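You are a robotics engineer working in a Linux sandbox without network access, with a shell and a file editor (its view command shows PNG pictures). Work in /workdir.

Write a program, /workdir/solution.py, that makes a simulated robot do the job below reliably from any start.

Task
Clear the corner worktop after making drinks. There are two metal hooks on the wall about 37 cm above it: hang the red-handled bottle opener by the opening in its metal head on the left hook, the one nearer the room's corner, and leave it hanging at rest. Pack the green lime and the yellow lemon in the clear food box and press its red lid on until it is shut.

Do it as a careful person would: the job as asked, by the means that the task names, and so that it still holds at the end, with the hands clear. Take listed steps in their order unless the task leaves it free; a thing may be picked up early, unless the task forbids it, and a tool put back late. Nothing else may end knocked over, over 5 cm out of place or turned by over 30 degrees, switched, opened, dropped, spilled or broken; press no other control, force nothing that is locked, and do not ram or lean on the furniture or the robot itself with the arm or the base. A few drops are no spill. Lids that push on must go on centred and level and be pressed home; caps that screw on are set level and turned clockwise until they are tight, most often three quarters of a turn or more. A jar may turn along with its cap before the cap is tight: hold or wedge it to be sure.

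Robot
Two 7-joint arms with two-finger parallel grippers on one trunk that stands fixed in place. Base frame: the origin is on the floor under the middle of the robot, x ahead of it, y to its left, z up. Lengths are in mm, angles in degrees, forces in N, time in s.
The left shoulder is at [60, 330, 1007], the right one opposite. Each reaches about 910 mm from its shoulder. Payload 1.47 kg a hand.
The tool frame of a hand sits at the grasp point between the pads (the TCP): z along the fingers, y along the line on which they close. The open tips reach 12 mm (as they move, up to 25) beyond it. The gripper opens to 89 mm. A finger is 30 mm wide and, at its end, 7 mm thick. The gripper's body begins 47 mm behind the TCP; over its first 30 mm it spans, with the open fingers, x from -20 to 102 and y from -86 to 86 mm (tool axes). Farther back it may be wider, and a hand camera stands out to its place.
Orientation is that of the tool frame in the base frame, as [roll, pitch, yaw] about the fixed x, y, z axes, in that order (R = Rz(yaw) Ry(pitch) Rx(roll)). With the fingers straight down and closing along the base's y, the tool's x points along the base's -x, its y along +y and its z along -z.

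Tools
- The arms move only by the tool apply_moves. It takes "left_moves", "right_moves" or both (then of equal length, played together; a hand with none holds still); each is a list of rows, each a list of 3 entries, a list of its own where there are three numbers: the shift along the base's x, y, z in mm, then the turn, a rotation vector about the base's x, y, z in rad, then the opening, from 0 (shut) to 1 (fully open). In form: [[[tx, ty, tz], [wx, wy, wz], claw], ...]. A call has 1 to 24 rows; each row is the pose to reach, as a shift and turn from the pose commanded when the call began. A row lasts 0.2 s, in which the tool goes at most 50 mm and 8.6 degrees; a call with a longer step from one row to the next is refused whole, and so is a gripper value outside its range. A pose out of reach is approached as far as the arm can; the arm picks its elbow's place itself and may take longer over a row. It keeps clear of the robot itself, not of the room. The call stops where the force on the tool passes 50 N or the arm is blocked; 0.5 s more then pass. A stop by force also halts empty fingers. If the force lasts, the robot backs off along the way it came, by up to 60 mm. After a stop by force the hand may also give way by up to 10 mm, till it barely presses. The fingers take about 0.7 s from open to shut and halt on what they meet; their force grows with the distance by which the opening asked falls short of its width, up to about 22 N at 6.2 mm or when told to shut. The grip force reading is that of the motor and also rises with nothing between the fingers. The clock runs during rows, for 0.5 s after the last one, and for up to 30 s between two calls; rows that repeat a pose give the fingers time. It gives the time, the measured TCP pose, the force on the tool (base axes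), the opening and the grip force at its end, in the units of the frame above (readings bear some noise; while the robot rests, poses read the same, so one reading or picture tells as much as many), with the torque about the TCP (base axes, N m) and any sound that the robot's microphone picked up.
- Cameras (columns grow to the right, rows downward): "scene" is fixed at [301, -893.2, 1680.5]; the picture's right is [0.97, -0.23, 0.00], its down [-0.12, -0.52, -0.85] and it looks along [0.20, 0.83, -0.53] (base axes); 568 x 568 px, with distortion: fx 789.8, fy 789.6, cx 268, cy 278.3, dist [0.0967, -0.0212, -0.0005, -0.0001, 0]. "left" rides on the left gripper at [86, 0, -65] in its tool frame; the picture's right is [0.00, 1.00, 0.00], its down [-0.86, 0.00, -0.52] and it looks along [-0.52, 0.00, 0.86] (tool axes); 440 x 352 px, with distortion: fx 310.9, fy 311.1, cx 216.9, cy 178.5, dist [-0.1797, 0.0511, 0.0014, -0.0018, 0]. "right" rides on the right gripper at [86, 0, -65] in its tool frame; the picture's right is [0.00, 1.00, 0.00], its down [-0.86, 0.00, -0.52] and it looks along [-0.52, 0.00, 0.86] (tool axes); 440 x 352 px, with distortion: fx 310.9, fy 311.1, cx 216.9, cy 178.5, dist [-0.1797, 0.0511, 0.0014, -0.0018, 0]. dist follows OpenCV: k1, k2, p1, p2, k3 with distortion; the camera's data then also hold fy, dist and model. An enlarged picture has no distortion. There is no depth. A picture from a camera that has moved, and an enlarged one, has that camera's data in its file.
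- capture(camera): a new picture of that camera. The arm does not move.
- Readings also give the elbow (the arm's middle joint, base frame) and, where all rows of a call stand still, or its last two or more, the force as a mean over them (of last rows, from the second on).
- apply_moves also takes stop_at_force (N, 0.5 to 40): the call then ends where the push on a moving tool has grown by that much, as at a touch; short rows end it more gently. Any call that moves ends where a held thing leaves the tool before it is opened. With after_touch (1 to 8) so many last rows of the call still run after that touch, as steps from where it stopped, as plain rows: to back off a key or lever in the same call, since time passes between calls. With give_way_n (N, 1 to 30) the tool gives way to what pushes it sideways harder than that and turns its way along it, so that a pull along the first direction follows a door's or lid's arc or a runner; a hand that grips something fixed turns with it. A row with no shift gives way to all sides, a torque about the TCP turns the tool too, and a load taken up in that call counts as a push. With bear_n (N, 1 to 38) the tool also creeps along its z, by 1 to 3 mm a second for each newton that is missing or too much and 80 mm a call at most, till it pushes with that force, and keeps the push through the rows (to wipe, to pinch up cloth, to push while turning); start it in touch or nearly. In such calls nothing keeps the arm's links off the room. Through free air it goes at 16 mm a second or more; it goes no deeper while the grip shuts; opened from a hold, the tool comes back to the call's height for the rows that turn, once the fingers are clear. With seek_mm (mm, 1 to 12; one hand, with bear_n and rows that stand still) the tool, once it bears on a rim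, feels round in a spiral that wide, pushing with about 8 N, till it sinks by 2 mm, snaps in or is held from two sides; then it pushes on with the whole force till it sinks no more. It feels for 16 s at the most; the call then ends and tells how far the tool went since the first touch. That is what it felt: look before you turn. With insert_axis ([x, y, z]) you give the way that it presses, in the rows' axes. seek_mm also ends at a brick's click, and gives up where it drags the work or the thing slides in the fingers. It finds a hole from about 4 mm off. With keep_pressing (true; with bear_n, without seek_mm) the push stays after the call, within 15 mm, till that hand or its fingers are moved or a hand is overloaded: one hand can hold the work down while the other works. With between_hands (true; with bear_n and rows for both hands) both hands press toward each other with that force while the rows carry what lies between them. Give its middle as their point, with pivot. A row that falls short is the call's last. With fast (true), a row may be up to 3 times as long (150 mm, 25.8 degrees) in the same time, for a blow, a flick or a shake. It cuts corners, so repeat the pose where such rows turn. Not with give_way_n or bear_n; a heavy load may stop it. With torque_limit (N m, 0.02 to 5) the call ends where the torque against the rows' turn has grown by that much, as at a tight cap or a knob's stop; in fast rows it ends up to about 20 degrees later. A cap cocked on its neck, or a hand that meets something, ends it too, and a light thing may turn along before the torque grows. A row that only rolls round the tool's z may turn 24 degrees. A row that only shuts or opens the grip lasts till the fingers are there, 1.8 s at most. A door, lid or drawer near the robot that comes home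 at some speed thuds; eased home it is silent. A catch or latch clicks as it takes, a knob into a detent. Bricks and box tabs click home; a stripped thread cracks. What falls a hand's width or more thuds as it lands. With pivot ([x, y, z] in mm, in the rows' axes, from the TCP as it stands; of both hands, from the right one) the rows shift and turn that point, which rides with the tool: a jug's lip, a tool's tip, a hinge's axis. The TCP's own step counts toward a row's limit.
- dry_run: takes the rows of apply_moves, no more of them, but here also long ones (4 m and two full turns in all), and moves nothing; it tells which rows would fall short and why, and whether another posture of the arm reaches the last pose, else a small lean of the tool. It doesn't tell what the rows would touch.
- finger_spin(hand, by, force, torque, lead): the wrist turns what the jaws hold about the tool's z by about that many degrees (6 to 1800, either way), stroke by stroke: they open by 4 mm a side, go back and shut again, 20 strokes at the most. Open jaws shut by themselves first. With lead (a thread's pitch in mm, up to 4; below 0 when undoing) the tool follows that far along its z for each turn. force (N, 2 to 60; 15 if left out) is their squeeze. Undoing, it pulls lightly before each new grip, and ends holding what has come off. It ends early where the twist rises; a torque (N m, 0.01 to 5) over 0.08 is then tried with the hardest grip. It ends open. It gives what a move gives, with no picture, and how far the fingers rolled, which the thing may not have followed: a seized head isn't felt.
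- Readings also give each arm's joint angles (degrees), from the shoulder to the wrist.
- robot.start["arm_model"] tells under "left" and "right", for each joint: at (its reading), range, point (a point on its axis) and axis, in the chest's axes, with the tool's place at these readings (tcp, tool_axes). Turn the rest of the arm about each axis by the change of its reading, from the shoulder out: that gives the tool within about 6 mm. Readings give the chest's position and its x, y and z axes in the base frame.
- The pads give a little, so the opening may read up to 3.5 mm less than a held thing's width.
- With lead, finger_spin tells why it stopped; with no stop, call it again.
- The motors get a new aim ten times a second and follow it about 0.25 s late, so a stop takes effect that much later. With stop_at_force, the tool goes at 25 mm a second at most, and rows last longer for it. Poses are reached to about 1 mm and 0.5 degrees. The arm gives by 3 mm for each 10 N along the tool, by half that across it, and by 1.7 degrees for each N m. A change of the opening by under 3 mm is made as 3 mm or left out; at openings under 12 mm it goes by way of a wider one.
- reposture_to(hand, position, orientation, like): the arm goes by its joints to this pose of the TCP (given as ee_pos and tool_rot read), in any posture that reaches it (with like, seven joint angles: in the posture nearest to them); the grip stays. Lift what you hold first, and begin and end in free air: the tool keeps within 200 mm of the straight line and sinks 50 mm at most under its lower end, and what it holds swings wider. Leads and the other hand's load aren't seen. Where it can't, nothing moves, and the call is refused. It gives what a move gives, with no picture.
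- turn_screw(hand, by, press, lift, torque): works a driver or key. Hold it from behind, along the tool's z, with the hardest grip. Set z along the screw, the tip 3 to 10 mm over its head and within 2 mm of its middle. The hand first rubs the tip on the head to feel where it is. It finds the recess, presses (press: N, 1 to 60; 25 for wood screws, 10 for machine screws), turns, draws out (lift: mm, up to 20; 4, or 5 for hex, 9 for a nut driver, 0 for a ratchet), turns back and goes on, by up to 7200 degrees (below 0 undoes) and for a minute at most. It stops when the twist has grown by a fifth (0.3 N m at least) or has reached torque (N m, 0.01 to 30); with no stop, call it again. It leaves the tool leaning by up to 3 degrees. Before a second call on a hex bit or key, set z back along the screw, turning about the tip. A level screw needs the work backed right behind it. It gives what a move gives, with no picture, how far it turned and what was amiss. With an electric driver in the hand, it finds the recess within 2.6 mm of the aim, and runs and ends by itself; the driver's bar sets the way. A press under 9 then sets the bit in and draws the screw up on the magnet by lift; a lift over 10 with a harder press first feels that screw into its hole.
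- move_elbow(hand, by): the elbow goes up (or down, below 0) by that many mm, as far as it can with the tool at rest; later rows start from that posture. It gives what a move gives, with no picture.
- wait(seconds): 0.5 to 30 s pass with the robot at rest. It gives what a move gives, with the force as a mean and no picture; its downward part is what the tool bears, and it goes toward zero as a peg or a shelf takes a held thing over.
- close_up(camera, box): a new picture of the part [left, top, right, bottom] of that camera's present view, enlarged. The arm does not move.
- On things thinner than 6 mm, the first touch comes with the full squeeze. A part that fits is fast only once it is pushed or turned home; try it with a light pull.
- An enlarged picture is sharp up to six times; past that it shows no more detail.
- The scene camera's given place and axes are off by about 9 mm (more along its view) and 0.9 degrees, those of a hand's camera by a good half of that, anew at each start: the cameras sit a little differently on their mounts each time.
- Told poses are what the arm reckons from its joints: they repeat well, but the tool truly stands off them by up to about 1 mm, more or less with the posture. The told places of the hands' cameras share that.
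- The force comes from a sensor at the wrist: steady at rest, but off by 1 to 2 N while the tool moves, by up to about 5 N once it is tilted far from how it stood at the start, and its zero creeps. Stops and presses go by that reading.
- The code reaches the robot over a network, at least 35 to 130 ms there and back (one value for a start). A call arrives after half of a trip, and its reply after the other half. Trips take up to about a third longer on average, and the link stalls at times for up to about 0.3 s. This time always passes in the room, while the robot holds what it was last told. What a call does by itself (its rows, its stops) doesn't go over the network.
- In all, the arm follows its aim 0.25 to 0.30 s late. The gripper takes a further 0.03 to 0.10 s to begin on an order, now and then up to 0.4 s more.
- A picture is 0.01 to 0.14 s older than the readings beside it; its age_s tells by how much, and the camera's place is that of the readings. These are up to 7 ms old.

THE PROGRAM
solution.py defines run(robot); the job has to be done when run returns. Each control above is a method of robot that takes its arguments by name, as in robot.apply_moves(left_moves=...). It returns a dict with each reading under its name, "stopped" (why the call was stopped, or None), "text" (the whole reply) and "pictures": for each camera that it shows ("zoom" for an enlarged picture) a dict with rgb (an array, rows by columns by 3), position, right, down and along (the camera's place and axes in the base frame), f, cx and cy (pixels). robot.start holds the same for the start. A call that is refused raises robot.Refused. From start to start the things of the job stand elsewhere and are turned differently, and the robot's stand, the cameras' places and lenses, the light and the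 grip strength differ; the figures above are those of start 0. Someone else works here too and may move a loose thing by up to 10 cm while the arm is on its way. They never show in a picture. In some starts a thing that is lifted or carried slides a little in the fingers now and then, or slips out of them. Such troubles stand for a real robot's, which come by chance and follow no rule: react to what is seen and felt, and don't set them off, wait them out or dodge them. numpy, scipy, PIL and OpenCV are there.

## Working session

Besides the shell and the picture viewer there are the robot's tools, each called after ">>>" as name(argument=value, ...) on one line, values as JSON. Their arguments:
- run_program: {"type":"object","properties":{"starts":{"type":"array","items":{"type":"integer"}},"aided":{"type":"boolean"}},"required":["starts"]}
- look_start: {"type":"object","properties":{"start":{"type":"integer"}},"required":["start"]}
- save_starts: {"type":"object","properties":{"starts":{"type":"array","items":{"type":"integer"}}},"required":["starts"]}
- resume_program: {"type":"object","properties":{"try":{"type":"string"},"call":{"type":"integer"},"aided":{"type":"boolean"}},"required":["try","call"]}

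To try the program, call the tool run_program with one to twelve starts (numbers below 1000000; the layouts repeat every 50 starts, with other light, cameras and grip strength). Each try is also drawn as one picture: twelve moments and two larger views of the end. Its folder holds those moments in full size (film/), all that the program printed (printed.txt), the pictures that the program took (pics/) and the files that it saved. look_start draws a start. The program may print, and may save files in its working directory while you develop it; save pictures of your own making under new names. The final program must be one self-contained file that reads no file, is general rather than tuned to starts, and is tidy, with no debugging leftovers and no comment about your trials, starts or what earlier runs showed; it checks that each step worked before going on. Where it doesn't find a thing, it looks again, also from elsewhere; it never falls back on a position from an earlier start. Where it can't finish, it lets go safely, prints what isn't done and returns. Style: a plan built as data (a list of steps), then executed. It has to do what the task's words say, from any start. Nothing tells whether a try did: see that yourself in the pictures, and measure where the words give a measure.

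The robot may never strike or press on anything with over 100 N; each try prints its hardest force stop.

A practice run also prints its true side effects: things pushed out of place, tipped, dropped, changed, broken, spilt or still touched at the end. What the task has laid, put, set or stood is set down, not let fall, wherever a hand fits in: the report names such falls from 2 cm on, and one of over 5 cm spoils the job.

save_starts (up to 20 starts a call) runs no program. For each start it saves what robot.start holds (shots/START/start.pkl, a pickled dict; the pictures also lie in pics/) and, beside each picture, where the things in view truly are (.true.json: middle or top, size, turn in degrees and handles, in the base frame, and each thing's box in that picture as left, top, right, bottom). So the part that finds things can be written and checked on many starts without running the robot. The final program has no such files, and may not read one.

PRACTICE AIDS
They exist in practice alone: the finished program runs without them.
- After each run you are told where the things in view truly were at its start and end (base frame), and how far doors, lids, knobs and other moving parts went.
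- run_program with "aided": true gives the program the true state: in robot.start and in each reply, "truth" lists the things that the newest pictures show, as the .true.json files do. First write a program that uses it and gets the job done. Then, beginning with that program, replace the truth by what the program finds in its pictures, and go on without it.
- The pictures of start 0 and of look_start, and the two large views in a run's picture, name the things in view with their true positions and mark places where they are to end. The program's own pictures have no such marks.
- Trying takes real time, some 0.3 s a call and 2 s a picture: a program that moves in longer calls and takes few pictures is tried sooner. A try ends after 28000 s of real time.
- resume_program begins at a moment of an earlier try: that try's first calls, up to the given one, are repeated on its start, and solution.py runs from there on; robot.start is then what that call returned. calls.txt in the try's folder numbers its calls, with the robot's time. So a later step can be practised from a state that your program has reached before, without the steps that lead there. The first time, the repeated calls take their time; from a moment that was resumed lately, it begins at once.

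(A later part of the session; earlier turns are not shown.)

```bash
cd /workdir; cat src/00_head.py src/20_room.py src/30_plan.py
```

```text
"""Hang the bottle opener on the left hook, pack the lime and the lemon, and shut the food box.

Lengths are in mm. Angles are in radians unless a name or a comment says degrees.
"""
import time
from collections import Counter, defaultdict
from collections.abc import Callable
from dataclasses import dataclass, field
from functools import cache, partial
from itertools import product

import cv2
import numpy as np
from scipy import ndimage
from scipy.spatial.transform import Rotation

X, Y, Z = np.eye(3)
SIDES = ("left", "right")


class Setback(Exception):
    """A step did not work out and has to be begun again."""


# ---------------------------------------------------------------- geometry

def unit(v):
    v = np.asarray(v, float)
    return v / np.linalg.norm(v, axis=-1, keepdims=True)


def ramp(value, low, high):
    return np.clip((value - low) / (high - low), 0, 1)


def turn(vector):
    return Rotation.from_rotvec(vector).as_matrix()


def turn_vector(matrix):
    return Rotation.from_matrix(matrix).as_rotvec()


def about(axis, angles):
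    """Rotation matrices about the y (1) or z (2) axis, one for each angle."""
    i, j = (axis + 1) % 3, (axis + 2) % 3
    m = np.zeros(np.shape(angles) + (3, 3))
    m[..., axis, axis] = 1
    m[..., i, i] = m[..., j, j] = np.cos(angles)
    m[..., j, i] = np.sin(angles)
    m[..., i, j] = -m[..., j, i]
    return m


def heading(angle):
    return np.array([np.cos(angle), np.sin(angle), 0.0])


def wrap(angle, period=2 * np.pi):
    return (angle + period / 2) % period - period / 2


def axes(z, x):
    """A rotation matrix with this z axis and an x axis as near to x as can be."""
    z = unit(z)
    x = unit(x - z * np.dot(x, z))
    return np.column_stack([x, np.cross(z, x), z])


@dataclass
class Pose:
    p: np.ndarray
    R: np.ndarray = field(default_factory=lambda: np.eye(3))

    def __matmul__(self, other):
        return Pose(self.p + self.R @ other.p, self.R @ other.R)

    def inverse(self):
        return Pose(-self.R.T @ self.p, self.R.T)

    def outer(self, points):
        return np.asarray(points, float) @ self.R.T + self.p

    def inner(self, points):
        return (np.asarray(points, float) - self.p) @ self.R

    def shifted(self, shift):
        return Pose(self.p + shift, self.R)

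    def backed(self, distance):
        return self.shifted(-distance * self.R[:, 2])

    def toward(self, other, part):
        return Pose(self.p + part * (other.p - self.p), turn(part * turn_vector(other.R @ self.R.T)) @ self.R)

    def gap(self, other):
        """How far another pose is away, and by how much it is turned."""
        return np.linalg.norm(other.p - self.p), np.linalg.norm(turn_vector(other.R @ self.R.T))

    def steps(self, other, length, angle):
        """Poses along the straight way to another, at most that far apart."""
        count = int(np.max(np.divide(self.gap(other), (length, angle)))) + 1
        return [self.toward(other, k / count) for k in range(1, count + 1)]

    @property
    def yaw(self):
        return np.arctan2(self.R[1, 0], self.R[0, 0])


def level(p, yaw):
    return Pose(np.asarray(p, float), about(2, yaw))


def chain(a, b, radius, count):
    """A row of balls (x, y, z, radius) from a to b."""
    return np.column_stack([np.linspace(a, b, count), np.full(count, float(radius))])


def moved(pose, balls):
    return np.column_stack([pose.outer(balls[:, :3]), balls[:, 3]])


def ball_distance(balls, points):
    return (np.linalg.norm(points[..., None, :] - balls[:, :3], axis=-1) - balls[:, 3]).min(axis=-1)


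def box_distance(points, low, high):
    d = np.maximum(np.asarray(low) - points, points - np.asarray(high))
    return np.linalg.norm(np.maximum(d, 0), axis=-1) + np.minimum(d.max(axis=-1), 0)


# ---------------------------------------------------------------- the kitchen

# The room's frame has its origin on the worktop in the corner, x into the back wall, y into the side wall.
WORKTOP_HEIGHT = 800.0
WORKTOP_DEPTH = 538.0
UPSTAND_HEIGHT = 40.0
BACK_WALL = -5.0
FAR = 3000.0
FURNITURE = [
    ((-WORKTOP_DEPTH, -FAR, -FAR), (FAR, FAR, 0)),          # worktop
    ((BACK_WALL, -FAR, -FAR), (FAR, FAR, FAR)),             # back wall
    ((-560, -3, -FAR), (FAR, FAR, FAR)),                    # side wall
    ((-16, -FAR, 0), (FAR, FAR, UPSTAND_HEIGHT)),           # upstands
    ((-WORKTOP_DEPTH, -16, 0), (FAR, FAR, UPSTAND_HEIGHT)),
    ((-645, -22, -FAR), (-545, FAR, FAR)),                  # door frame
    ((-FAR, 70, -FAR), (-600, FAR, FAR)),                   # sliding door
    ((-500, -20, 385), (-365, FAR, 490)),                   # light switch
    ((-14, -625, 70), (FAR, -440, 165)),                    # sockets
    ((-375, -FAR, 748), (FAR, FAR, FAR)),                   # wall cupboards
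    ((-440, -FAR, 0), (FAR, -770, 70)),                     # hob
    ((-41, -700, 368), (FAR, -100, 420)),                   # the strip of wall with the hooks
]
CLUTTER_HEIGHT = 70.0
CLUTTER = ((-WORKTOP_DEPTH - 30, -FAR, 0), (FAR, FAR, CLUTTER_HEIGHT))  # where loose things may stand unseen
HOOD_SIDE = -672.0
HOOD_FACE = (np.array([-60.0, 0, 250]), unit([-0.86, 0, -0.51]))
ROBOT_STAND = [((-250, -480, 0), (215, 480, 745)), ((-260, -130, 0), (40, 130, 2000)),
               ((-160, -130, 1520), (0, 130, 2000))]


def furniture_distance(points):
    """Distance from points in the room's frame to the nearest fixed thing."""
    hood = np.maximum.reduce([points[..., 1] - HOOD_SIDE, (points - HOOD_FACE[0]) @ HOOD_FACE[1],
                              HOOD_FACE[0][2] - points[..., 2], -375 - points[..., 0]])
    return np.minimum.reduce([hood] + [box_distance(points, *box) for box in FURNITURE])


# ---------------------------------------------------------------- motion planning

LINK_MARGIN = 8.0
BENT_BACK = -0.35       # with its wrist bent back beyond this, the arm does not always take the posture asked for
GOOD_POSTURE = 0.5      # the cost of a posture so good that no better one is looked for


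class Space:
    """The free space of one arm, with a given opening and load, while the other arm rests.

    Ways are planned with full care; less of it uses up the margins that the plan has left.
    """

    def __init__(self, arm, opening, load, care=1.0):
        self.kin, self.shunned, self.room, self.care = arm.kin, arm.shunned, arm.cell.room, care
        self.other_arm = arm.other.balls(arm.other.rest)
        self.tall = [(thing, pose) for thing, pose in arm.cell.poses.items()
                     if pose.outer(thing.parts[0].cloud)[:, 2].max() > WORKTOP_HEIGHT + CLUTTER_HEIGHT + 5]
        self.tool = np.vstack([hand_balls(opening), load])
        self.loaded = len(load) > 0
        links = arm.kin.ball_link
        self.margin = np.concatenate([np.where(links > 0, LINK_MARGIN * (2 * care - 1), -50), np.zeros(len(self.tool))])
        rank = np.concatenate([links, np.full(len(self.tool), 7)])
        bulky = np.concatenate([arm.kin.balls, self.tool])[:, 3] > 8
        self.pairs = np.nonzero((rank[:, None] - rank[None] >= 3) & bulky[:, None])
        self.moving = (rank >= 2) & bulky

    def obstacle_distance(self, points):
        local = self.room.inner(points)
        return np.minimum.reduce([furniture_distance(local), box_distance(local, *CLUTTER)]
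                                 + [thing.distance(pose.inner(points)) for thing, pose in self.tall])

    def tool_clearance(self, poses):
        points = np.array([pose.outer(self.tool[:, :3]) for pose in poses])
        return (self.obstacle_distance(points) - self.tool[:, 3]).min()

    def clearances(self, q):
        """For postures (n, 7): the room left round the links, and round the tool."""
        centres, radii = self.kin.body(q, self.tool)
        d = self.obstacle_distance(centres) - radii - self.margin
        c, r = centres[:, self.moving], radii[self.moving]
        stand = np.minimum.reduce([box_distance(c, *box) for box in ROBOT_STAND]) - r
        o = self.other_arm[:, :3]
        square = (c ** 2).sum(axis=2)[..., None] + (o ** 2).sum(axis=1) - 2 * c @ o.T
        other = (np.sqrt(np.maximum(square, 0)) - self.other_arm[:, 3]).min(axis=2) - r - 20
        i, j = self.pairs
        own = np.linalg.norm(centres[:, i] - centres[:, j], axis=2) - radii[i] - radii[j]
        n = len(self.kin.balls)
        body = np.minimum.reduce([d[:, :n].min(axis=1), stand.min(axis=1), other.min(axis=1), own.min(axis=1) - 8])
        if self.loaded:
            d[:, -1] = np.minimum(d[:, -1], self.room.inner(centres[:, -1])[:, 0] + WORKTOP_DEPTH - 30)
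        for posture in self.shunned:
            body = np.minimum(body, 300 * (np.linalg.norm(q - posture, axis=1) - 0.2))
        return body, d[:, n:].min(axis=1)

    def clearance(self, q):
        return np.minimum(*self.clearances(q))

    def follow(self, q, poses, near):
        """Carry postures straight through the poses: where they end, and what each way costs."""
        room, agility = self.clearances(q)[0], self.kin.agility(q)
        for a, b in zip(poses, poses[1:]):
            for pose in a.steps(b, 30, 0.15):
                q, reached = self.kin.track(q, pose)
                usable = reached & (self.kin.slack(q) > np.radians(5) * self.care)
                room = np.minimum(room, np.where(usable, self.clearances(q)[0], -FAR))
                agility = np.minimum(agility, self.kin.agility(q))
                if room.max() < 0:
                    return q, np.full(len(q), np.inf)
        usable = (room > 0) & (agility > 0.035 * self.care)
        return q, np.where(usable, self.posture_cost(q, room, agility, near), np.inf)

    def straight_cost(self, q, poses):
        """What it costs to go from a posture through the poses in straight lines."""
        start = self.kin.pose(q)
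        ends = min(self.tool_clearance([start]), self.tool_clearance(poses[:1]))
        if self.tool_clearance(start.steps(poses[0], 20, 0.1)) < min(ends - 3, 10):
            return np.inf
        return self.follow(q[None], [start] + poses, q)[1][0]

    def best_posture(self, poses, near):
        """The best posture at the first pose from which the others follow in straight lines: (cost, posture)."""
        q = self.kin.postures(poses[-1])
        if not len(q) or self.tool_clearance(poses[:1]) < 3:
            return np.inf, None
        room = self.clearances(q)[0]
        cost = np.where(room > 0, self.posture_cost(q, room, self.kin.agility(q), near), np.inf)
        q, cost = self.follow(q[np.argsort(cost)[:16]], poses[::-1], near)
        return cost.min(), q[cost.argmin()]

    def best_way(self, ways, near, limit=np.inf):
        """Of ways given as (cost, poses), the one that suits the arm best: (cost, poses, first posture)."""
        best = (limit, None, None)
        for cost, poses in sorted(ways, key=lambda way: way[0]):
            if cost + GOOD_POSTURE >= best[0]:
                break
            more, q = self.best_posture(poses, near)
            if cost + more < best[0]:
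                best = (cost + more, poses, q)
        return best

    def posture_cost(self, q, room, agility, near):
        return (3 * np.maximum(1 - room / 45, 0) ** 2 + 3 * np.maximum(1 - agility / 0.2, 0) ** 2
                + np.maximum(1 - self.kin.slack(q) / 0.45, 0) ** 2
                + 0.08 * np.abs(q - near) @ [1, 1, 1, 1, 1, 1, 0.5] + 0.5 * self.kin.swivel(q) ** 2
                + 2 * np.maximum(BENT_BACK - q[:, 5], 0)
                + np.maximum(np.abs(q[:, [0, 2, 4, 5]]) - [1.6, 1.4, 1.5, 2.1], 0).sum(axis=1))

    def route(self, start, goal, rng):
        """A list of postures from start to goal with free straight joint moves between them, or None."""
        ends = np.array([start, goal])
        end_room = self.clearance(ends)
        for margin, tries in ((30, 150), (15, 400), (5, 800)):
            def free(a, b):
                q = np.linspace(a, b, int(np.abs(b - a).max() / 0.035) + 2)
                away = np.linalg.norm(q[:, None] - ends, axis=2)
                need = np.minimum(margin, (end_room - 1.5 + 25 * away).min(axis=1))
                return all((self.clearance(q[part]) >= need[part]).all() for part in (np.s_[::-5], np.s_[:]))

            path = [start, goal] if free(start, goal) else self.grow_trees(start, goal, free, tries, rng)
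            if path:
                return self.straighten(path, free, rng)
        return None

    def grow_trees(self, start, goal, free, tries, rng):
        trees = [[[start]], [[goal]]]

        def reach(tree, target, limit):
            branch = min(tree, key=lambda nodes: np.linalg.norm(nodes[-1] - target))
            gap = target - branch[-1]
            node = branch[-1] + gap * min(1, limit / max(np.linalg.norm(gap), 1e-9))
            if free(branch[-1], node):
                tree.append(branch + [node])
                return tree[-1]

        for k in range(tries):
            sample = start + rng.random() * (goal - start) + rng.normal(size=7) * rng.uniform(0.1, 0.9)
            grown = reach(trees[k % 2], np.clip(sample, self.kin.low + 0.1, self.kin.high - 0.1), 0.6)
            joined = grown and reach(trees[1 - k % 2], grown[-1], np.inf)
            if joined:
                path = grown + joined[-2::-1]
                return path[::-1] if k % 2 else path
            if grown:
                reach(trees[1 - k % 2], grown[-1], 0.6)
        return None

    @staticmethod
    def straighten(path, free, rng):
        for _ in range(30 if len(path) > 2 else 0):
            i, j = np.sort(rng.choice(len(path) - 1, 2, replace=False))
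            a, b = (path[k] + rng.random() * (path[k + 1] - path[k]) for k in (i, j))
            if free(a, b):
                path = path[:i + 1] + [a, b] + path[j + 1:]
        lean = [path[0]]
        while len(path) > 1:
            j = next(j for j in range(len(path) - 1, 0, -1) if j == 1 or free(path[0], path[j]))
            path = path[j:]
            lean.append(path[0])
        return lean
```

```bash
cd /workdir; cat src/65_cell.py src/70_handle.py
```

```text
# ---------------------------------------------------------------- what the robot knows

BOX_FLOOR = 4.0
SETTLING_TIME = 0.4     # seconds for the arm to come to rest before a picture
# How far each thing may have shifted and turned in the hand, along and about its own axes.
HELD = {OPENER: (6, 1, 3, 0.15, 0.12, 0.05), LID: (5, 1, 1.5, 0.05, 0.1, 0.02),
        LIME: (3, 1.5, 3, 0, 0.1, 0.2), LEMON: (3, 1, 3, 0, 0.1, 0.1)}
LOOKOUTS = [(-270, -200), (-270, -520), (-400, -350), (-130, -130), (-130, -450), (-430, -130), (-400, -700)]


def views(target, directions, distances):
    """Ways to poses from which the camera sees a target in the part of its picture that the fingers leave free."""
    aim = (CAMERA_MOUNT @ Pose(np.zeros(3), turn(0.12 * X))).inverse()
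    ways = []
    for direction, distance, roll in product(unit(directions), distances, np.arange(12) * np.pi / 6):
        R = axes(direction, np.cross(direction, Z + 0.01 * X)) @ about(2, roll)
        ways.append(((distance - distances[0]) / 200, [Pose(target - distance * direction, R) @ aim]))
    return ways


def shapes(thing):
    """The shapes in which a thing may be found."""
    return LIDS if thing in LIDS else (thing,)


def lies_flat(thing, pose):
    return abs(pose.p[2] - WORKTOP_HEIGHT - thing.half[2]) < 6 and pose.R[2, 2] > 0.995


class Cell:
    """The robot, and what it has found out about its surroundings."""

    def __init__(self, robot):
        self.robot, self.readings = robot, dict(robot.start)
        self.rng = np.random.default_rng(0)
        self.arms = {side: Arm(self, side) for side in SIDES}
        self.overviews = [Picture(robot.start["pictures"][side], self.arms[side]) for side in SIDES]
        self.room = None
        self.hook = None        # the middle of the hook's plate, with the room's axes
        self.poses = {}         # where each thing was last seen
        self.missing = {}       # where things were last that have to be searched for
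        self.tries = Counter()  # how often each hold has been tried, and each thing searched for in vain
        self.set_places = defaultdict(list)     # where things have been set down
        self.slips = 0          # how often something has slipped out of a hand
        self.wariness = 0.0     # how much more room the walls are given since the hand has met them
        self.box_home = None    # where the box stood before it or its lid was dragged
        self.shut = False       # whether the lid has snapped shut and not popped open since

    @property
    def ready(self):
        """The arms whose cameras have been measured."""
        return [arm for arm in self.arms.values() if arm.mount is not CAMERA_MOUNT]

    def call(self, name, **arguments):
        reply = getattr(self.robot, name)(**arguments)
        self.readings.update(reply)
        heard = reply.get("heard") or ""
        if "snap" in heard or "pop" in heard:
            self.shut = heard.rfind("snap") > heard.rfind("pop")
        return reply

    def lose(self, thing, pose):
        self.poses.pop(thing, None)
        self.missing[shapes(thing)[0]] = pose

    def in_box(self, point):
        return BOX in self.poses and bool((np.abs(self.poses[BOX].inner(point)) < (70, 35, 25)).all())

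    def laid(self, thing, pose):
        """The pose in which a thing lies flat at this place."""
        floor = WORKTOP_HEIGHT + BOX_FLOOR * (thing not in (BOX, *LIDS) and self.in_box(pose.p))
        return thing.lying(level([*pose.p[:2], floor + thing.half[2]], pose.yaw))

    def clearances(self, balls, ignore=()):
        """The room between balls and the walls, and between them and the loose things."""
        points, radii = balls[..., :3], balls[..., 3]
        walls = furniture_distance(self.room.inner(points) + 6 * Z) - radii
        loose = [thing.distance(pose.inner(points)) - radii
                 for thing, pose in self.poses.items() if thing not in ignore]
        return walls.min(), np.min(loose, initial=FAR)

    def look(self, arm):
        """Take a picture, and measure in it how the load sits in the hand."""
        time.sleep(SETTLING_TIME)
        arm.call("capture", camera=arm.side)
        picture = Picture(self.readings["pictures"][arm.side], arm)
        if thing := arm.held:
            found = max((fit([picture], thing.parts, arm.pose @ arm.in_hand, HELD[thing], reach, thing.roughness)
                         for reach in (4, 9, 16)), key=lambda f: f.support)
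            if found.support > 0.4:
                arm.in_hand = arm.pose.inverse() @ found.pose
            elif thing not in FRUIT:
                raise Setback(f"the {thing.name} does not sit in the hand as it should")
            picture.hide(thing.parts, arm.pose @ arm.in_hand)
        return picture

    def spot(self, picture, thing, least=SURE):
        """Look for a thing in a picture and note where it is. Tells whether it was seen."""
        last = self.poses.get(thing)
        if last and not lies_flat(thing, last):
            found = fit([picture], thing.parts, last, np.divide(LOOSE, 4), 8, thing.roughness)
        else:
            guesses = [*filter(None, [last, search(picture, thing, self.room).pose])]
            fits = {shape: flat_fit([picture], shape, [self.laid(shape, guess) for guess in guesses], 8)
                    for shape in shapes(thing)}
            found = fits[thing]
            if any(other.merit > max(found.merit + 0.05, 0.85) for other in fits.values()):
                return False
        if found.merit < least:
            return False
        self.poses[thing] = found.pose
        if last and thing not in (OPENER, LID) and found.pose.R[:, 0] @ last.R[:, 0] < 0:
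            self.poses[thing] = found.pose @ level(np.zeros(3), np.pi)
        return True

    def survey(self, picture, but):
        """Note anew where the things lie that a picture happens to show."""
        for thing, pose in list(self.poses.items()):
            if thing is not but and lies_flat(thing, pose):
                self.spot(picture, thing, 0.75)

    def look_from(self, ways_for, target):
        """Take a picture with the arm that is at work or else the nearer one, whichever gets to one of its ways."""
        arms = sorted(self.ready, key=lambda arm: (arm.resting, np.linalg.norm(arm.kin.shoulder - target)))
        for arm in arms:
            try:
                arm.move(ways_for(arm))
                if arm.width < 60:
                    arm.grip(70)
                return self.look(arm)
            except Setback:
                if arm is arms[-1]:
                    raise

    def look_down(self, target, distances=(330, 400), unlike=None):
        """Take a picture of a place on the worktop, if need be from another side than an earlier one."""
        def ways_for(arm):
            outward = unit((target - arm.kin.shoulder) * [1, 1, 0])
            slants = [(0.3, 0), (0.7, 0)] + [(0, 0), (0.6, -1.1), (0.6, 1.1), (1.2, -0.3), (1.2, 0.3)] * bool(unlike)
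            directions = [unit(slope * about(2, swing) @ outward - Z) for slope, swing in slants]
            novel = [d for d in directions if not unlike or d @ unit(target - unlike.camera.p) < 0.91]
            return views(target, novel, distances)

        return self.look_from(ways_for, target)

    def inspect(self, thing, place):
        """Look at a place from two sides, and note the thing if it is there, be it flat or leaning."""
        first = self.look_down(place, (260, 330, 400))
        pictures = [first, self.look_down(place, (260, 330, 400), first)]
        fits = [(flat_fit(pictures, shape, [self.laid(shape, search(picture, shape, self.room).pose)
                                            for picture in pictures], 8), shape, 0) for shape in shapes(thing)]
        if thing is not BOX and max(found.merit for found, _, _ in fits) < 0.9:
            fits += [(search_aloft(pictures, shape, self.room, self.rng), shape, 0.12) for shape in shapes(thing)]
        found, shape, _ = max(fits, key=lambda entry: entry[0].merit - entry[2])
        if found.merit > SURE:
            self.poses[shape] = found.pose

    def find(self, thing):
        """Unless it is known where a thing is, look for it: first where it last was, then all over the worktop.

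        Gives the shape in which it was found.
        """
        targets = [self.room.outer([x, y, 20]) for x, y in LOOKOUTS]
        if thing in self.missing:
            x, y, _ = self.room.inner(self.missing[thing].p)
            targets.insert(0, self.room.outer([min(x, -100), min(y, -100), 20]))
        while not (known := [shape for shape in shapes(thing) if shape in self.poses]):
            if not targets or self.tries[thing] > 2:
                self.tries[thing] += 1
                raise Setback(f"the {thing.name} is nowhere to be seen")
            picture = self.look_down(targets.pop(0))
            self.survey(picture, thing)
            found, shape = max(((search(picture, shape, self.room), shape) for shape in shapes(thing)),
                               key=lambda entry: entry[0].merit)
            if found.merit > 0.92:
                self.spot(picture, shape)
            elif found.merit > 0.2:
                self.inspect(thing, found.pose.p)
        return known[0]


# ---------------------------------------------------------------- picking up and setting down

LIFT = 85.0
OVERSHOOT = 6.0         # how far a move that feels for a touch aims beyond it
LONGEST_PULL = 90.0
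WRIST_BALLS = chain((0, 0, -165), (0, 0, -240), 46, 2)
HANDY_PLACE = np.array([480.0, 50, WORKTOP_HEIGHT])
RECESS = 4.4            # the floor of the lid's recess above its middle
# Where on each thing the finger tips may bear to draw it nearer, the best place first.
DRAG_POINTS = {BOX: [(0, 0, -26)], LID: [(0, 0, RECESS)], UPTURNED: [(0, 0, -3)],
               LIME: [(0, 0, 23)], LEMON: [(0, 0, 28)], OPENER: [(53, 0, -6), (-15, 0, 10)]}


@dataclass(eq=False)
class Hold:
    """A way to grip a thing."""
    cost: float
    tool: Pose              # in the thing's frame
    width: float            # how far the fingers must open to get round it
    twist: Pose             # how the shutting fingers turn or shift it

    @property
    def in_hand(self):
        return self.tool.inverse() @ self.twist


def leaning_holds(thing, point, depth, rolls, pitches, skews):
    """Holds with the finger tips up to depth beyond a point of the thing, but clear of the worktop."""
    point = np.array(point, float)
    for roll, pitch, skew in product(*({*angles, *np.negative(angles)} for angles in (rolls, pitches, skews))):
        slant = np.radians(skew) * (thing is OPENER)
        width = (thing.width + 31 * abs(np.sin(slant))) / np.cos(slant)
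        fingers = np.vstack([hand_balls(width + more) for more in (0, 10)])
        for yaw in (skew, skew + 180):
            R = Rotation.from_euler("ZXY", [yaw, roll, pitch], degrees=True).as_matrix() @ FINGERS_DOWN
            tool = Pose(point, R).backed(tip_reach(thing.width) - depth)
            balls = moved(tool, fingers)
            short = max((balls[:, 3] - balls[:, 2]).max() + 1.3 - thing.half[2], 0) / -R[2, 2]
            if short <= max(depth - 3, 0):
                cost = 0.05 * abs(roll) + 0.06 * abs(pitch) + (skew != 0) + 0.03 * abs(skew)
                yield Hold(cost, tool.backed(short), width, level(point, slant) @ Pose(-point))


@cache
def holds(thing):
    if thing is OPENER:
        return list(leaning_holds(thing, (-15, 0, 0), 9.5, (0, 10), (0, 15, 30, 45), (0, 20, 40)))
    if thing is UPTURNED:
        # By a tab. A hand that leans toward its camera can turn the lid over; an upright one can only move it.
        tips = [(cost, level([x, 3 * side, 1 + 9 * lean], side * np.pi / 2) @ Pose(np.zeros(3), about(1, lean)))
                for x, side in product((-83.2, 83.2), (-1, 1)) for cost, lean in ((0, 0.66), (10, 0))]
        return [Hold(cost, tip @ Pose(tip_reach(0) * Z, FINGERS_DOWN), thing.width, Pose(np.zeros(3)))
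                for cost, tip in tips]
    if thing is LID:
        # By the rim. The outer finger has to meet it first: the inner one would tip the lid and ride over the rim.
        rim = [Hold(hold.cost, hold.tool, hold.width + 6, Pose(-3 * side * Y))
               for x, side in product((12, -12), (-1, 1))
               for hold in leaning_holds(thing, (x, 39.5 * side, 5), 0, (0,), (0, 12), (0,))]
        return [hold for hold in rim if hold.in_hand.p[0] < 0]
    skews = (0, 30, 60) if thing is LIME else (0,)
    return list(leaning_holds(thing, (0, 0, 0), 8, (0, 15, 30), (0, 12, 30, 45), skews))


def approach(tool):
    """The poses on the way to a grip, and the one to which the thing is lifted."""
    return [tool.backed(50).shifted(65 * Z), tool.backed(50), tool, tool.shifted(LIFT * Z)]


@dataclass
class Grasp:
    arm: Arm
    hold: Hold
    opening: float


def crowding(cell, tool, opening, ignore, more_balls=NO_LOAD):
    """What it costs that the hand comes near to walls and loose things on its way to this pose."""
    balls = [moved(tool.backed(distance), hand_balls(opening)) for distance in (0, 15, 30, 50)]
    walls, loose = np.subtract(cell.clearances(np.vstack(balls + [more_balls]), ignore), (cell.wariness, 0))
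    return 0.1 * (max(7 - walls, 0) ** 2 + max(5 - loose, 0) ** 2) if walls > 3 and loose > -6 else np.inf


def hold_crowding(cell, thing, hold, opening):
    pose = cell.poses[thing]
    swept = moved(pose.shifted(3 * Z) @ hold.twist, thing.balls) if hold.twist.yaw else NO_LOAD
    return crowding(cell, pose @ hold.tool, opening, [thing], swept)


def choose_grasp(cell, thing, onward):
    """The best grasp from which the thing can go one of the ways that onward gives for its pose in the hand."""
    options = []
    for hold in holds(thing):
        crowd, spare = min((hold_crowding(cell, thing, hold, hold.width + spare) + (22 - spare) / 8, spare)
                           for spare in (22, 15, 10))
        options.append((hold.cost + crowd + cell.tries[hold] / 2, hold, hold.width + spare))
    least, best = np.inf, None
    for cost, hold, opening in sorted(options, key=lambda option: option[0]):
        ways = None
        for arm in cell.ready:
            if cost + 2 * GOOD_POSTURE >= least:
                return best
            reach, posture = Space(arm, opening, NO_LOAD).best_posture(approach(cell.poses[thing] @ hold.tool), arm.q)
            if cost + reach < least:
                ways = onward(hold.in_hand) if ways is None else ways
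                loaded = Space(arm, thing.width, moved(hold.in_hand, thing.balls))
                more, poses, _ = loaded.best_way(ways, posture, least - cost - reach)
                if poses:
                    least, best = cost + reach + more, Grasp(arm, hold, opening)
    return best


def stays(cell, arm, thing, within):
    """Look at a thing and what lies near it. Tells whether it is still within that many mm of where it was."""
    picture, before = cell.look(arm), cell.poses[thing]
    cell.survey(picture, thing)
    if not cell.spot(picture, thing):
        cell.lose(thing, before)
        return False
    if thing is LIME:       # so round that its turn is hardly to be seen
        cell.poses[thing] = Pose(cell.poses[thing].p, before.R)
    distance, angle = cell.poses[thing].gap(before)
    return distance < within and angle < 0.5


def take(cell, thing, grasp):
    """Grip and lift a thing. Tells whether that was done; it is not if the thing has been moved."""
    arm, hold = grasp.arm, grasp.hold
    crowd = hold_crowding(cell, thing, hold, grasp.opening)
    arm.grip(grasp.opening)
    way_out = arm.move([(0, approach(cell.poses[thing] @ hold.tool))])[:1]
    try:
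        for within in (15, 8):
            before = cell.poses[thing]
            if not stays(cell, arm, thing, within):
                return False
            if hold_crowding(cell, thing, hold, grasp.opening) > crowd + 2:
                if thing is LID or np.any(np.greater(cell.poses[thing].gap(before), (4, 0.1))):
                    return False
                cell.poses[thing] = before
            above, near, tool, lifted = approach(cell.poses[thing] @ hold.tool)
            if not arm.can_follow([near, tool, lifted]):
                return False
            way_out = [near, above]
            if arm.feel(near, 5, 10) > 2.5:
                raise Setback(f"something is in the way above the {thing.name}")
        cell.tries[hold] += 1
        overshoot = 0 if thing is not LID else OVERSHOOT if lies_flat(LID, cell.poses[LID]) else 1.5
        if arm.feel(tool.backed(-overshoot), 1.5 if thing is LID else 4) > overshoot + 4:
            cell.wariness = min(cell.wariness + 4, 12)
            raise Setback(f"the fingers do not get round the {thing.name}")
        arm.grip(0)
        if abs(arm.width - thing.width) > 0.28 * thing.width + 1:
            arm.grip(grasp.opening)
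            cell.lose(thing, cell.poses[thing])
            raise Setback(f"the fingers did not catch the {thing.name}")
        arm.held, arm.in_hand = thing, arm.pose.inverse() @ cell.poses.pop(thing) @ hold.twist
        way_out = [arm.pose.shifted(LIFT * Z)]
    finally:
        arm.retreat(way_out, 22)
    return True


def let_go(cell, arm, spare):
    """Open the hand by that much. Tells whether there was room for that."""
    cell.poses[arm.held], arm.held = arm.pose @ arm.in_hand, None
    arm.grip(min(arm.width + spare, FULL_OPENING))
    return arm.width > arm.aim - 2


def back_away(arm):
    arm.retreat(approach(arm.pose)[1::-1])


def brink(cell, poses):
    """What it costs to carry a thing through these poses, so near to the worktop's front edge."""
    room = min(cell.room.inner(pose.p)[0] for pose in poses) + WORKTOP_DEPTH
    return 6 * ramp(room, 150, 25) if room > 25 else np.inf


def toppling(in_hand):
    """How the upturned lid is stood on its long edge, from lying, so that it falls over the right way up."""
    side = -np.round(in_hand.R[2, 1])
    return Pose(np.array([0, 25 * side, 39.5 * abs(side)]), turn(np.radians(112) * side * X))


def slipping_out(tool):
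    """Where the fingers go from under the toppling lid."""
    ahead = tool.R[:, 2] * [1, 1, 0]
    return Pose(tool.p - 100 * ahead, axes(ahead - Z, tool.R[:, 0]))


def setting_ways(cell, thing, in_hand):
    """Ways to set a thing down on a free place of the worktop where it is easy to take again."""
    places = []
    for x, y, yaw in product(range(-430, -150, 40), range(-650, -130, 40), np.arange(8) * np.pi / 4):
        pose = thing.lying(level(cell.room.outer([x, y, thing.half[2]]), yaw))
        free = cell.clearances(moved(pose, thing.balls), [thing])[1]
        if free > 20:
            cost = np.linalg.norm(pose.p - HANDY_PLACE) / 100 + max(60 - free, 0) / 20
            if thing is OPENER:
                cost += 1 - np.cos(yaw - cell.room.yaw)
            if thing is UPTURNED:
                cost += brink(cell, [pose]) + 3 * np.cos(yaw) ** 2 + max(140 - free, 0) / 30
            cost += 2 * sum(pose.gap(other)[0] < 60 and pose.gap(other)[1] < 1 for other in cell.set_places[thing])
            places.append((cost, pose))
    ways = []
    for cost, pose in sorted(places, key=lambda place: place[0])[:96]:
        tool = (pose @ toppling(in_hand) if thing is UPTURNED else pose) @ in_hand.inverse()
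        poses = [tool.shifted(LIFT * Z), *approach(tool)[2::-1]]
        if thing is UPTURNED:
            poses[1:] = [tool.shifted(40 * Z), *approach(slipping_out(tool))[2::-1]]
        ways.append((cost + crowding(cell, tool, thing.width + 16, [thing], moved(tool, WRIST_BALLS)), poses))
    return ways


def set_down(cell, arm):
    """Lower the load onto a free place, or where there is no way to one, straight down, and let go on touch."""
    thing = arm.held
    try:
        arm.move(setting_ways(cell, thing, arm.in_hand))
    except Setback:
        if not arm.held:
            raise
    height = (arm.pose @ arm.in_hand).p[2] - WORKTOP_HEIGHT - thing.half[2]
    arm.feel(arm.pose.shifted(-(height + 2 * OVERSHOOT) * Z), 2)
    let_go(cell, arm, 16)
    cell.poses[thing] = cell.laid(thing, cell.poses[thing])
    cell.set_places[thing].append(cell.poses[thing])
    if thing is UPTURNED:
        cell.lose(thing, cell.poses[thing])
        arm.glide(slipping_out(arm.pose), 8)
    back_away(arm)


def handiest_arm(cell, ways):
    """The arm that is best placed to go one of the ways with shut, empty fingers."""
    return min(cell.ready, key=lambda arm: Space(arm, 0, NO_LOAD).best_way(ways, arm.q)[0] + arm.resting)


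def leans(thing, pose):
    return thing in LIDS and pose.R[2, 2] < 0.95


def handy_pull(cell, thing):
    """A shift that draws a thing toward the robot, or off what it leans on, and past its neighbours."""
    pose = cell.poses[thing]
    gap = cell.room.outer(np.clip(cell.room.inner(HANDY_PLACE), -400, -200)) - pose.p
    if leans(thing, pose):
        gap = FAR * pose.R[:, 2]
    best = unit(gap * [1, 1, 0]) * np.clip(np.linalg.norm(gap[:2]), 40, LONGEST_PULL)
    own = [thing, *FRUIT] if thing is BOX else [thing]
    least = min(cell.clearances(moved(pose, thing.balls), own)[1], 3) - 1

    def cost(pull):
        swept = np.array([moved(pose.shifted(part * pull), thing.balls) for part in (0.25, 0.5, 0.75, 1)])
        walls, loose = cell.clearances(swept + [0, 0, 25, 0], cell.poses)[0], cell.clearances(swept, own)[1]
        return (np.linalg.norm(pull - best) / np.linalg.norm(best) + max(20 - walls, 0) / 10 + max(15 - loose, 0) / 10
                + 10 * (loose < least) + min(brink(cell, [pose.shifted(pull)]) / 3, 20))

    pulls = [part * about(2, swing) @ best for part in (1, 0.7, 0.45) for swing in np.arange(16) * np.pi / 8]
    return min(pulls, key=cost)


def dragging_ways(cell, thing, pull):
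    pose, ways = cell.poses[thing], []
    points = DRAG_POINTS[thing]
    if leans(thing, pose):
        points = [(*np.clip(-80 * unit(pose.R[2, :2]), (-66, -31), (66, 31)), points[0][2])]
    for lean, swing, quarters in product((0.2, 0.45, 0.75), np.arange(8) * np.pi / 4, range(4)):
        bearing = np.arctan2(pull[1], pull[0]) + swing
        R = about(2, bearing) @ about(1, lean) @ about(2, quarters * np.pi / 2) @ FINGERS_DOWN
        balls = moved(Pose(np.zeros(3), R), hand_balls(0))
        lowest = balls[balls[:, 2] < balls[:, 2].min() + 0.1].mean(axis=0)
        for rank, point in enumerate(points):
            tool = Pose(pose.outer(point) - lowest[:3] + lowest[3] * Z, R)
            cost = lean + 4 * rank + quarters % 2 + crowding(cell, tool.shifted(3 * Z + pull), 0, cell.poses)
            cost += crowding(cell, tool.shifted(3 * Z), 0, FRUIT if thing is BOX else [thing])
            if leans(thing, pose):      # the fingers have to point down its slope, to catch its lower rim
                cost += 8 * ramp(R[:, 2] @ unit(pull), 0.4, 0) + crowding(cell, tool.shifted(10 * Z), 0, ())
            ways.append((cost, approach(tool)[:3] + approach(tool.shifted(pull))[2::-1]))
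    return ways


def drag(cell, thing, pull):
    """Shift a thing under the tips of the shut fingers. Tells whether that was done; not if it has been moved."""
    ways = dragging_ways(cell, thing, pull)
    arm = handiest_arm(cell, ways)
    arm.grip(0)
    near, start = arm.move(ways)[1:3]
    pose = cell.poses[thing]
    if not stays(cell, arm, thing, 6):
        return False
    if thing in (BOX, *LIDS):
        cell.box_home = cell.box_home or cell.poses.get(BOX)
    try:
        cell.lose(thing, pose)
        arm.feel(near, 3, 10)
        arm.feel(start.backed(-OVERSHOOT), 2)
        arm.rows([arm.pose.shifted(part ** 2 * pull) for part in np.linspace(0, 1, 24)], bear_n=5)
        cell.lose(thing, pose.shifted(pull))
    finally:
        back_away(arm)
    return True


def pick_up(cell, thing, onward):
    """Pick a thing up so that it can go its way. If no grasp allows that, move it to a handier place first."""
    for count in range(7):
        shape = cell.find(thing)
        suited = shape is thing and choose_grasp(cell, thing, onward)
        grasp = suited or choose_grasp(cell, shape, partial(setting_ways, cell, shape))
        if grasp is None or count == 4:
            drag(cell, shape, handy_pull(cell, shape))
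        elif take(cell, shape, grasp):
            if suited:
                return grasp.arm
            set_down(cell, grasp.arm)
    raise Setback(f"the {thing.name} could not be picked up")
```

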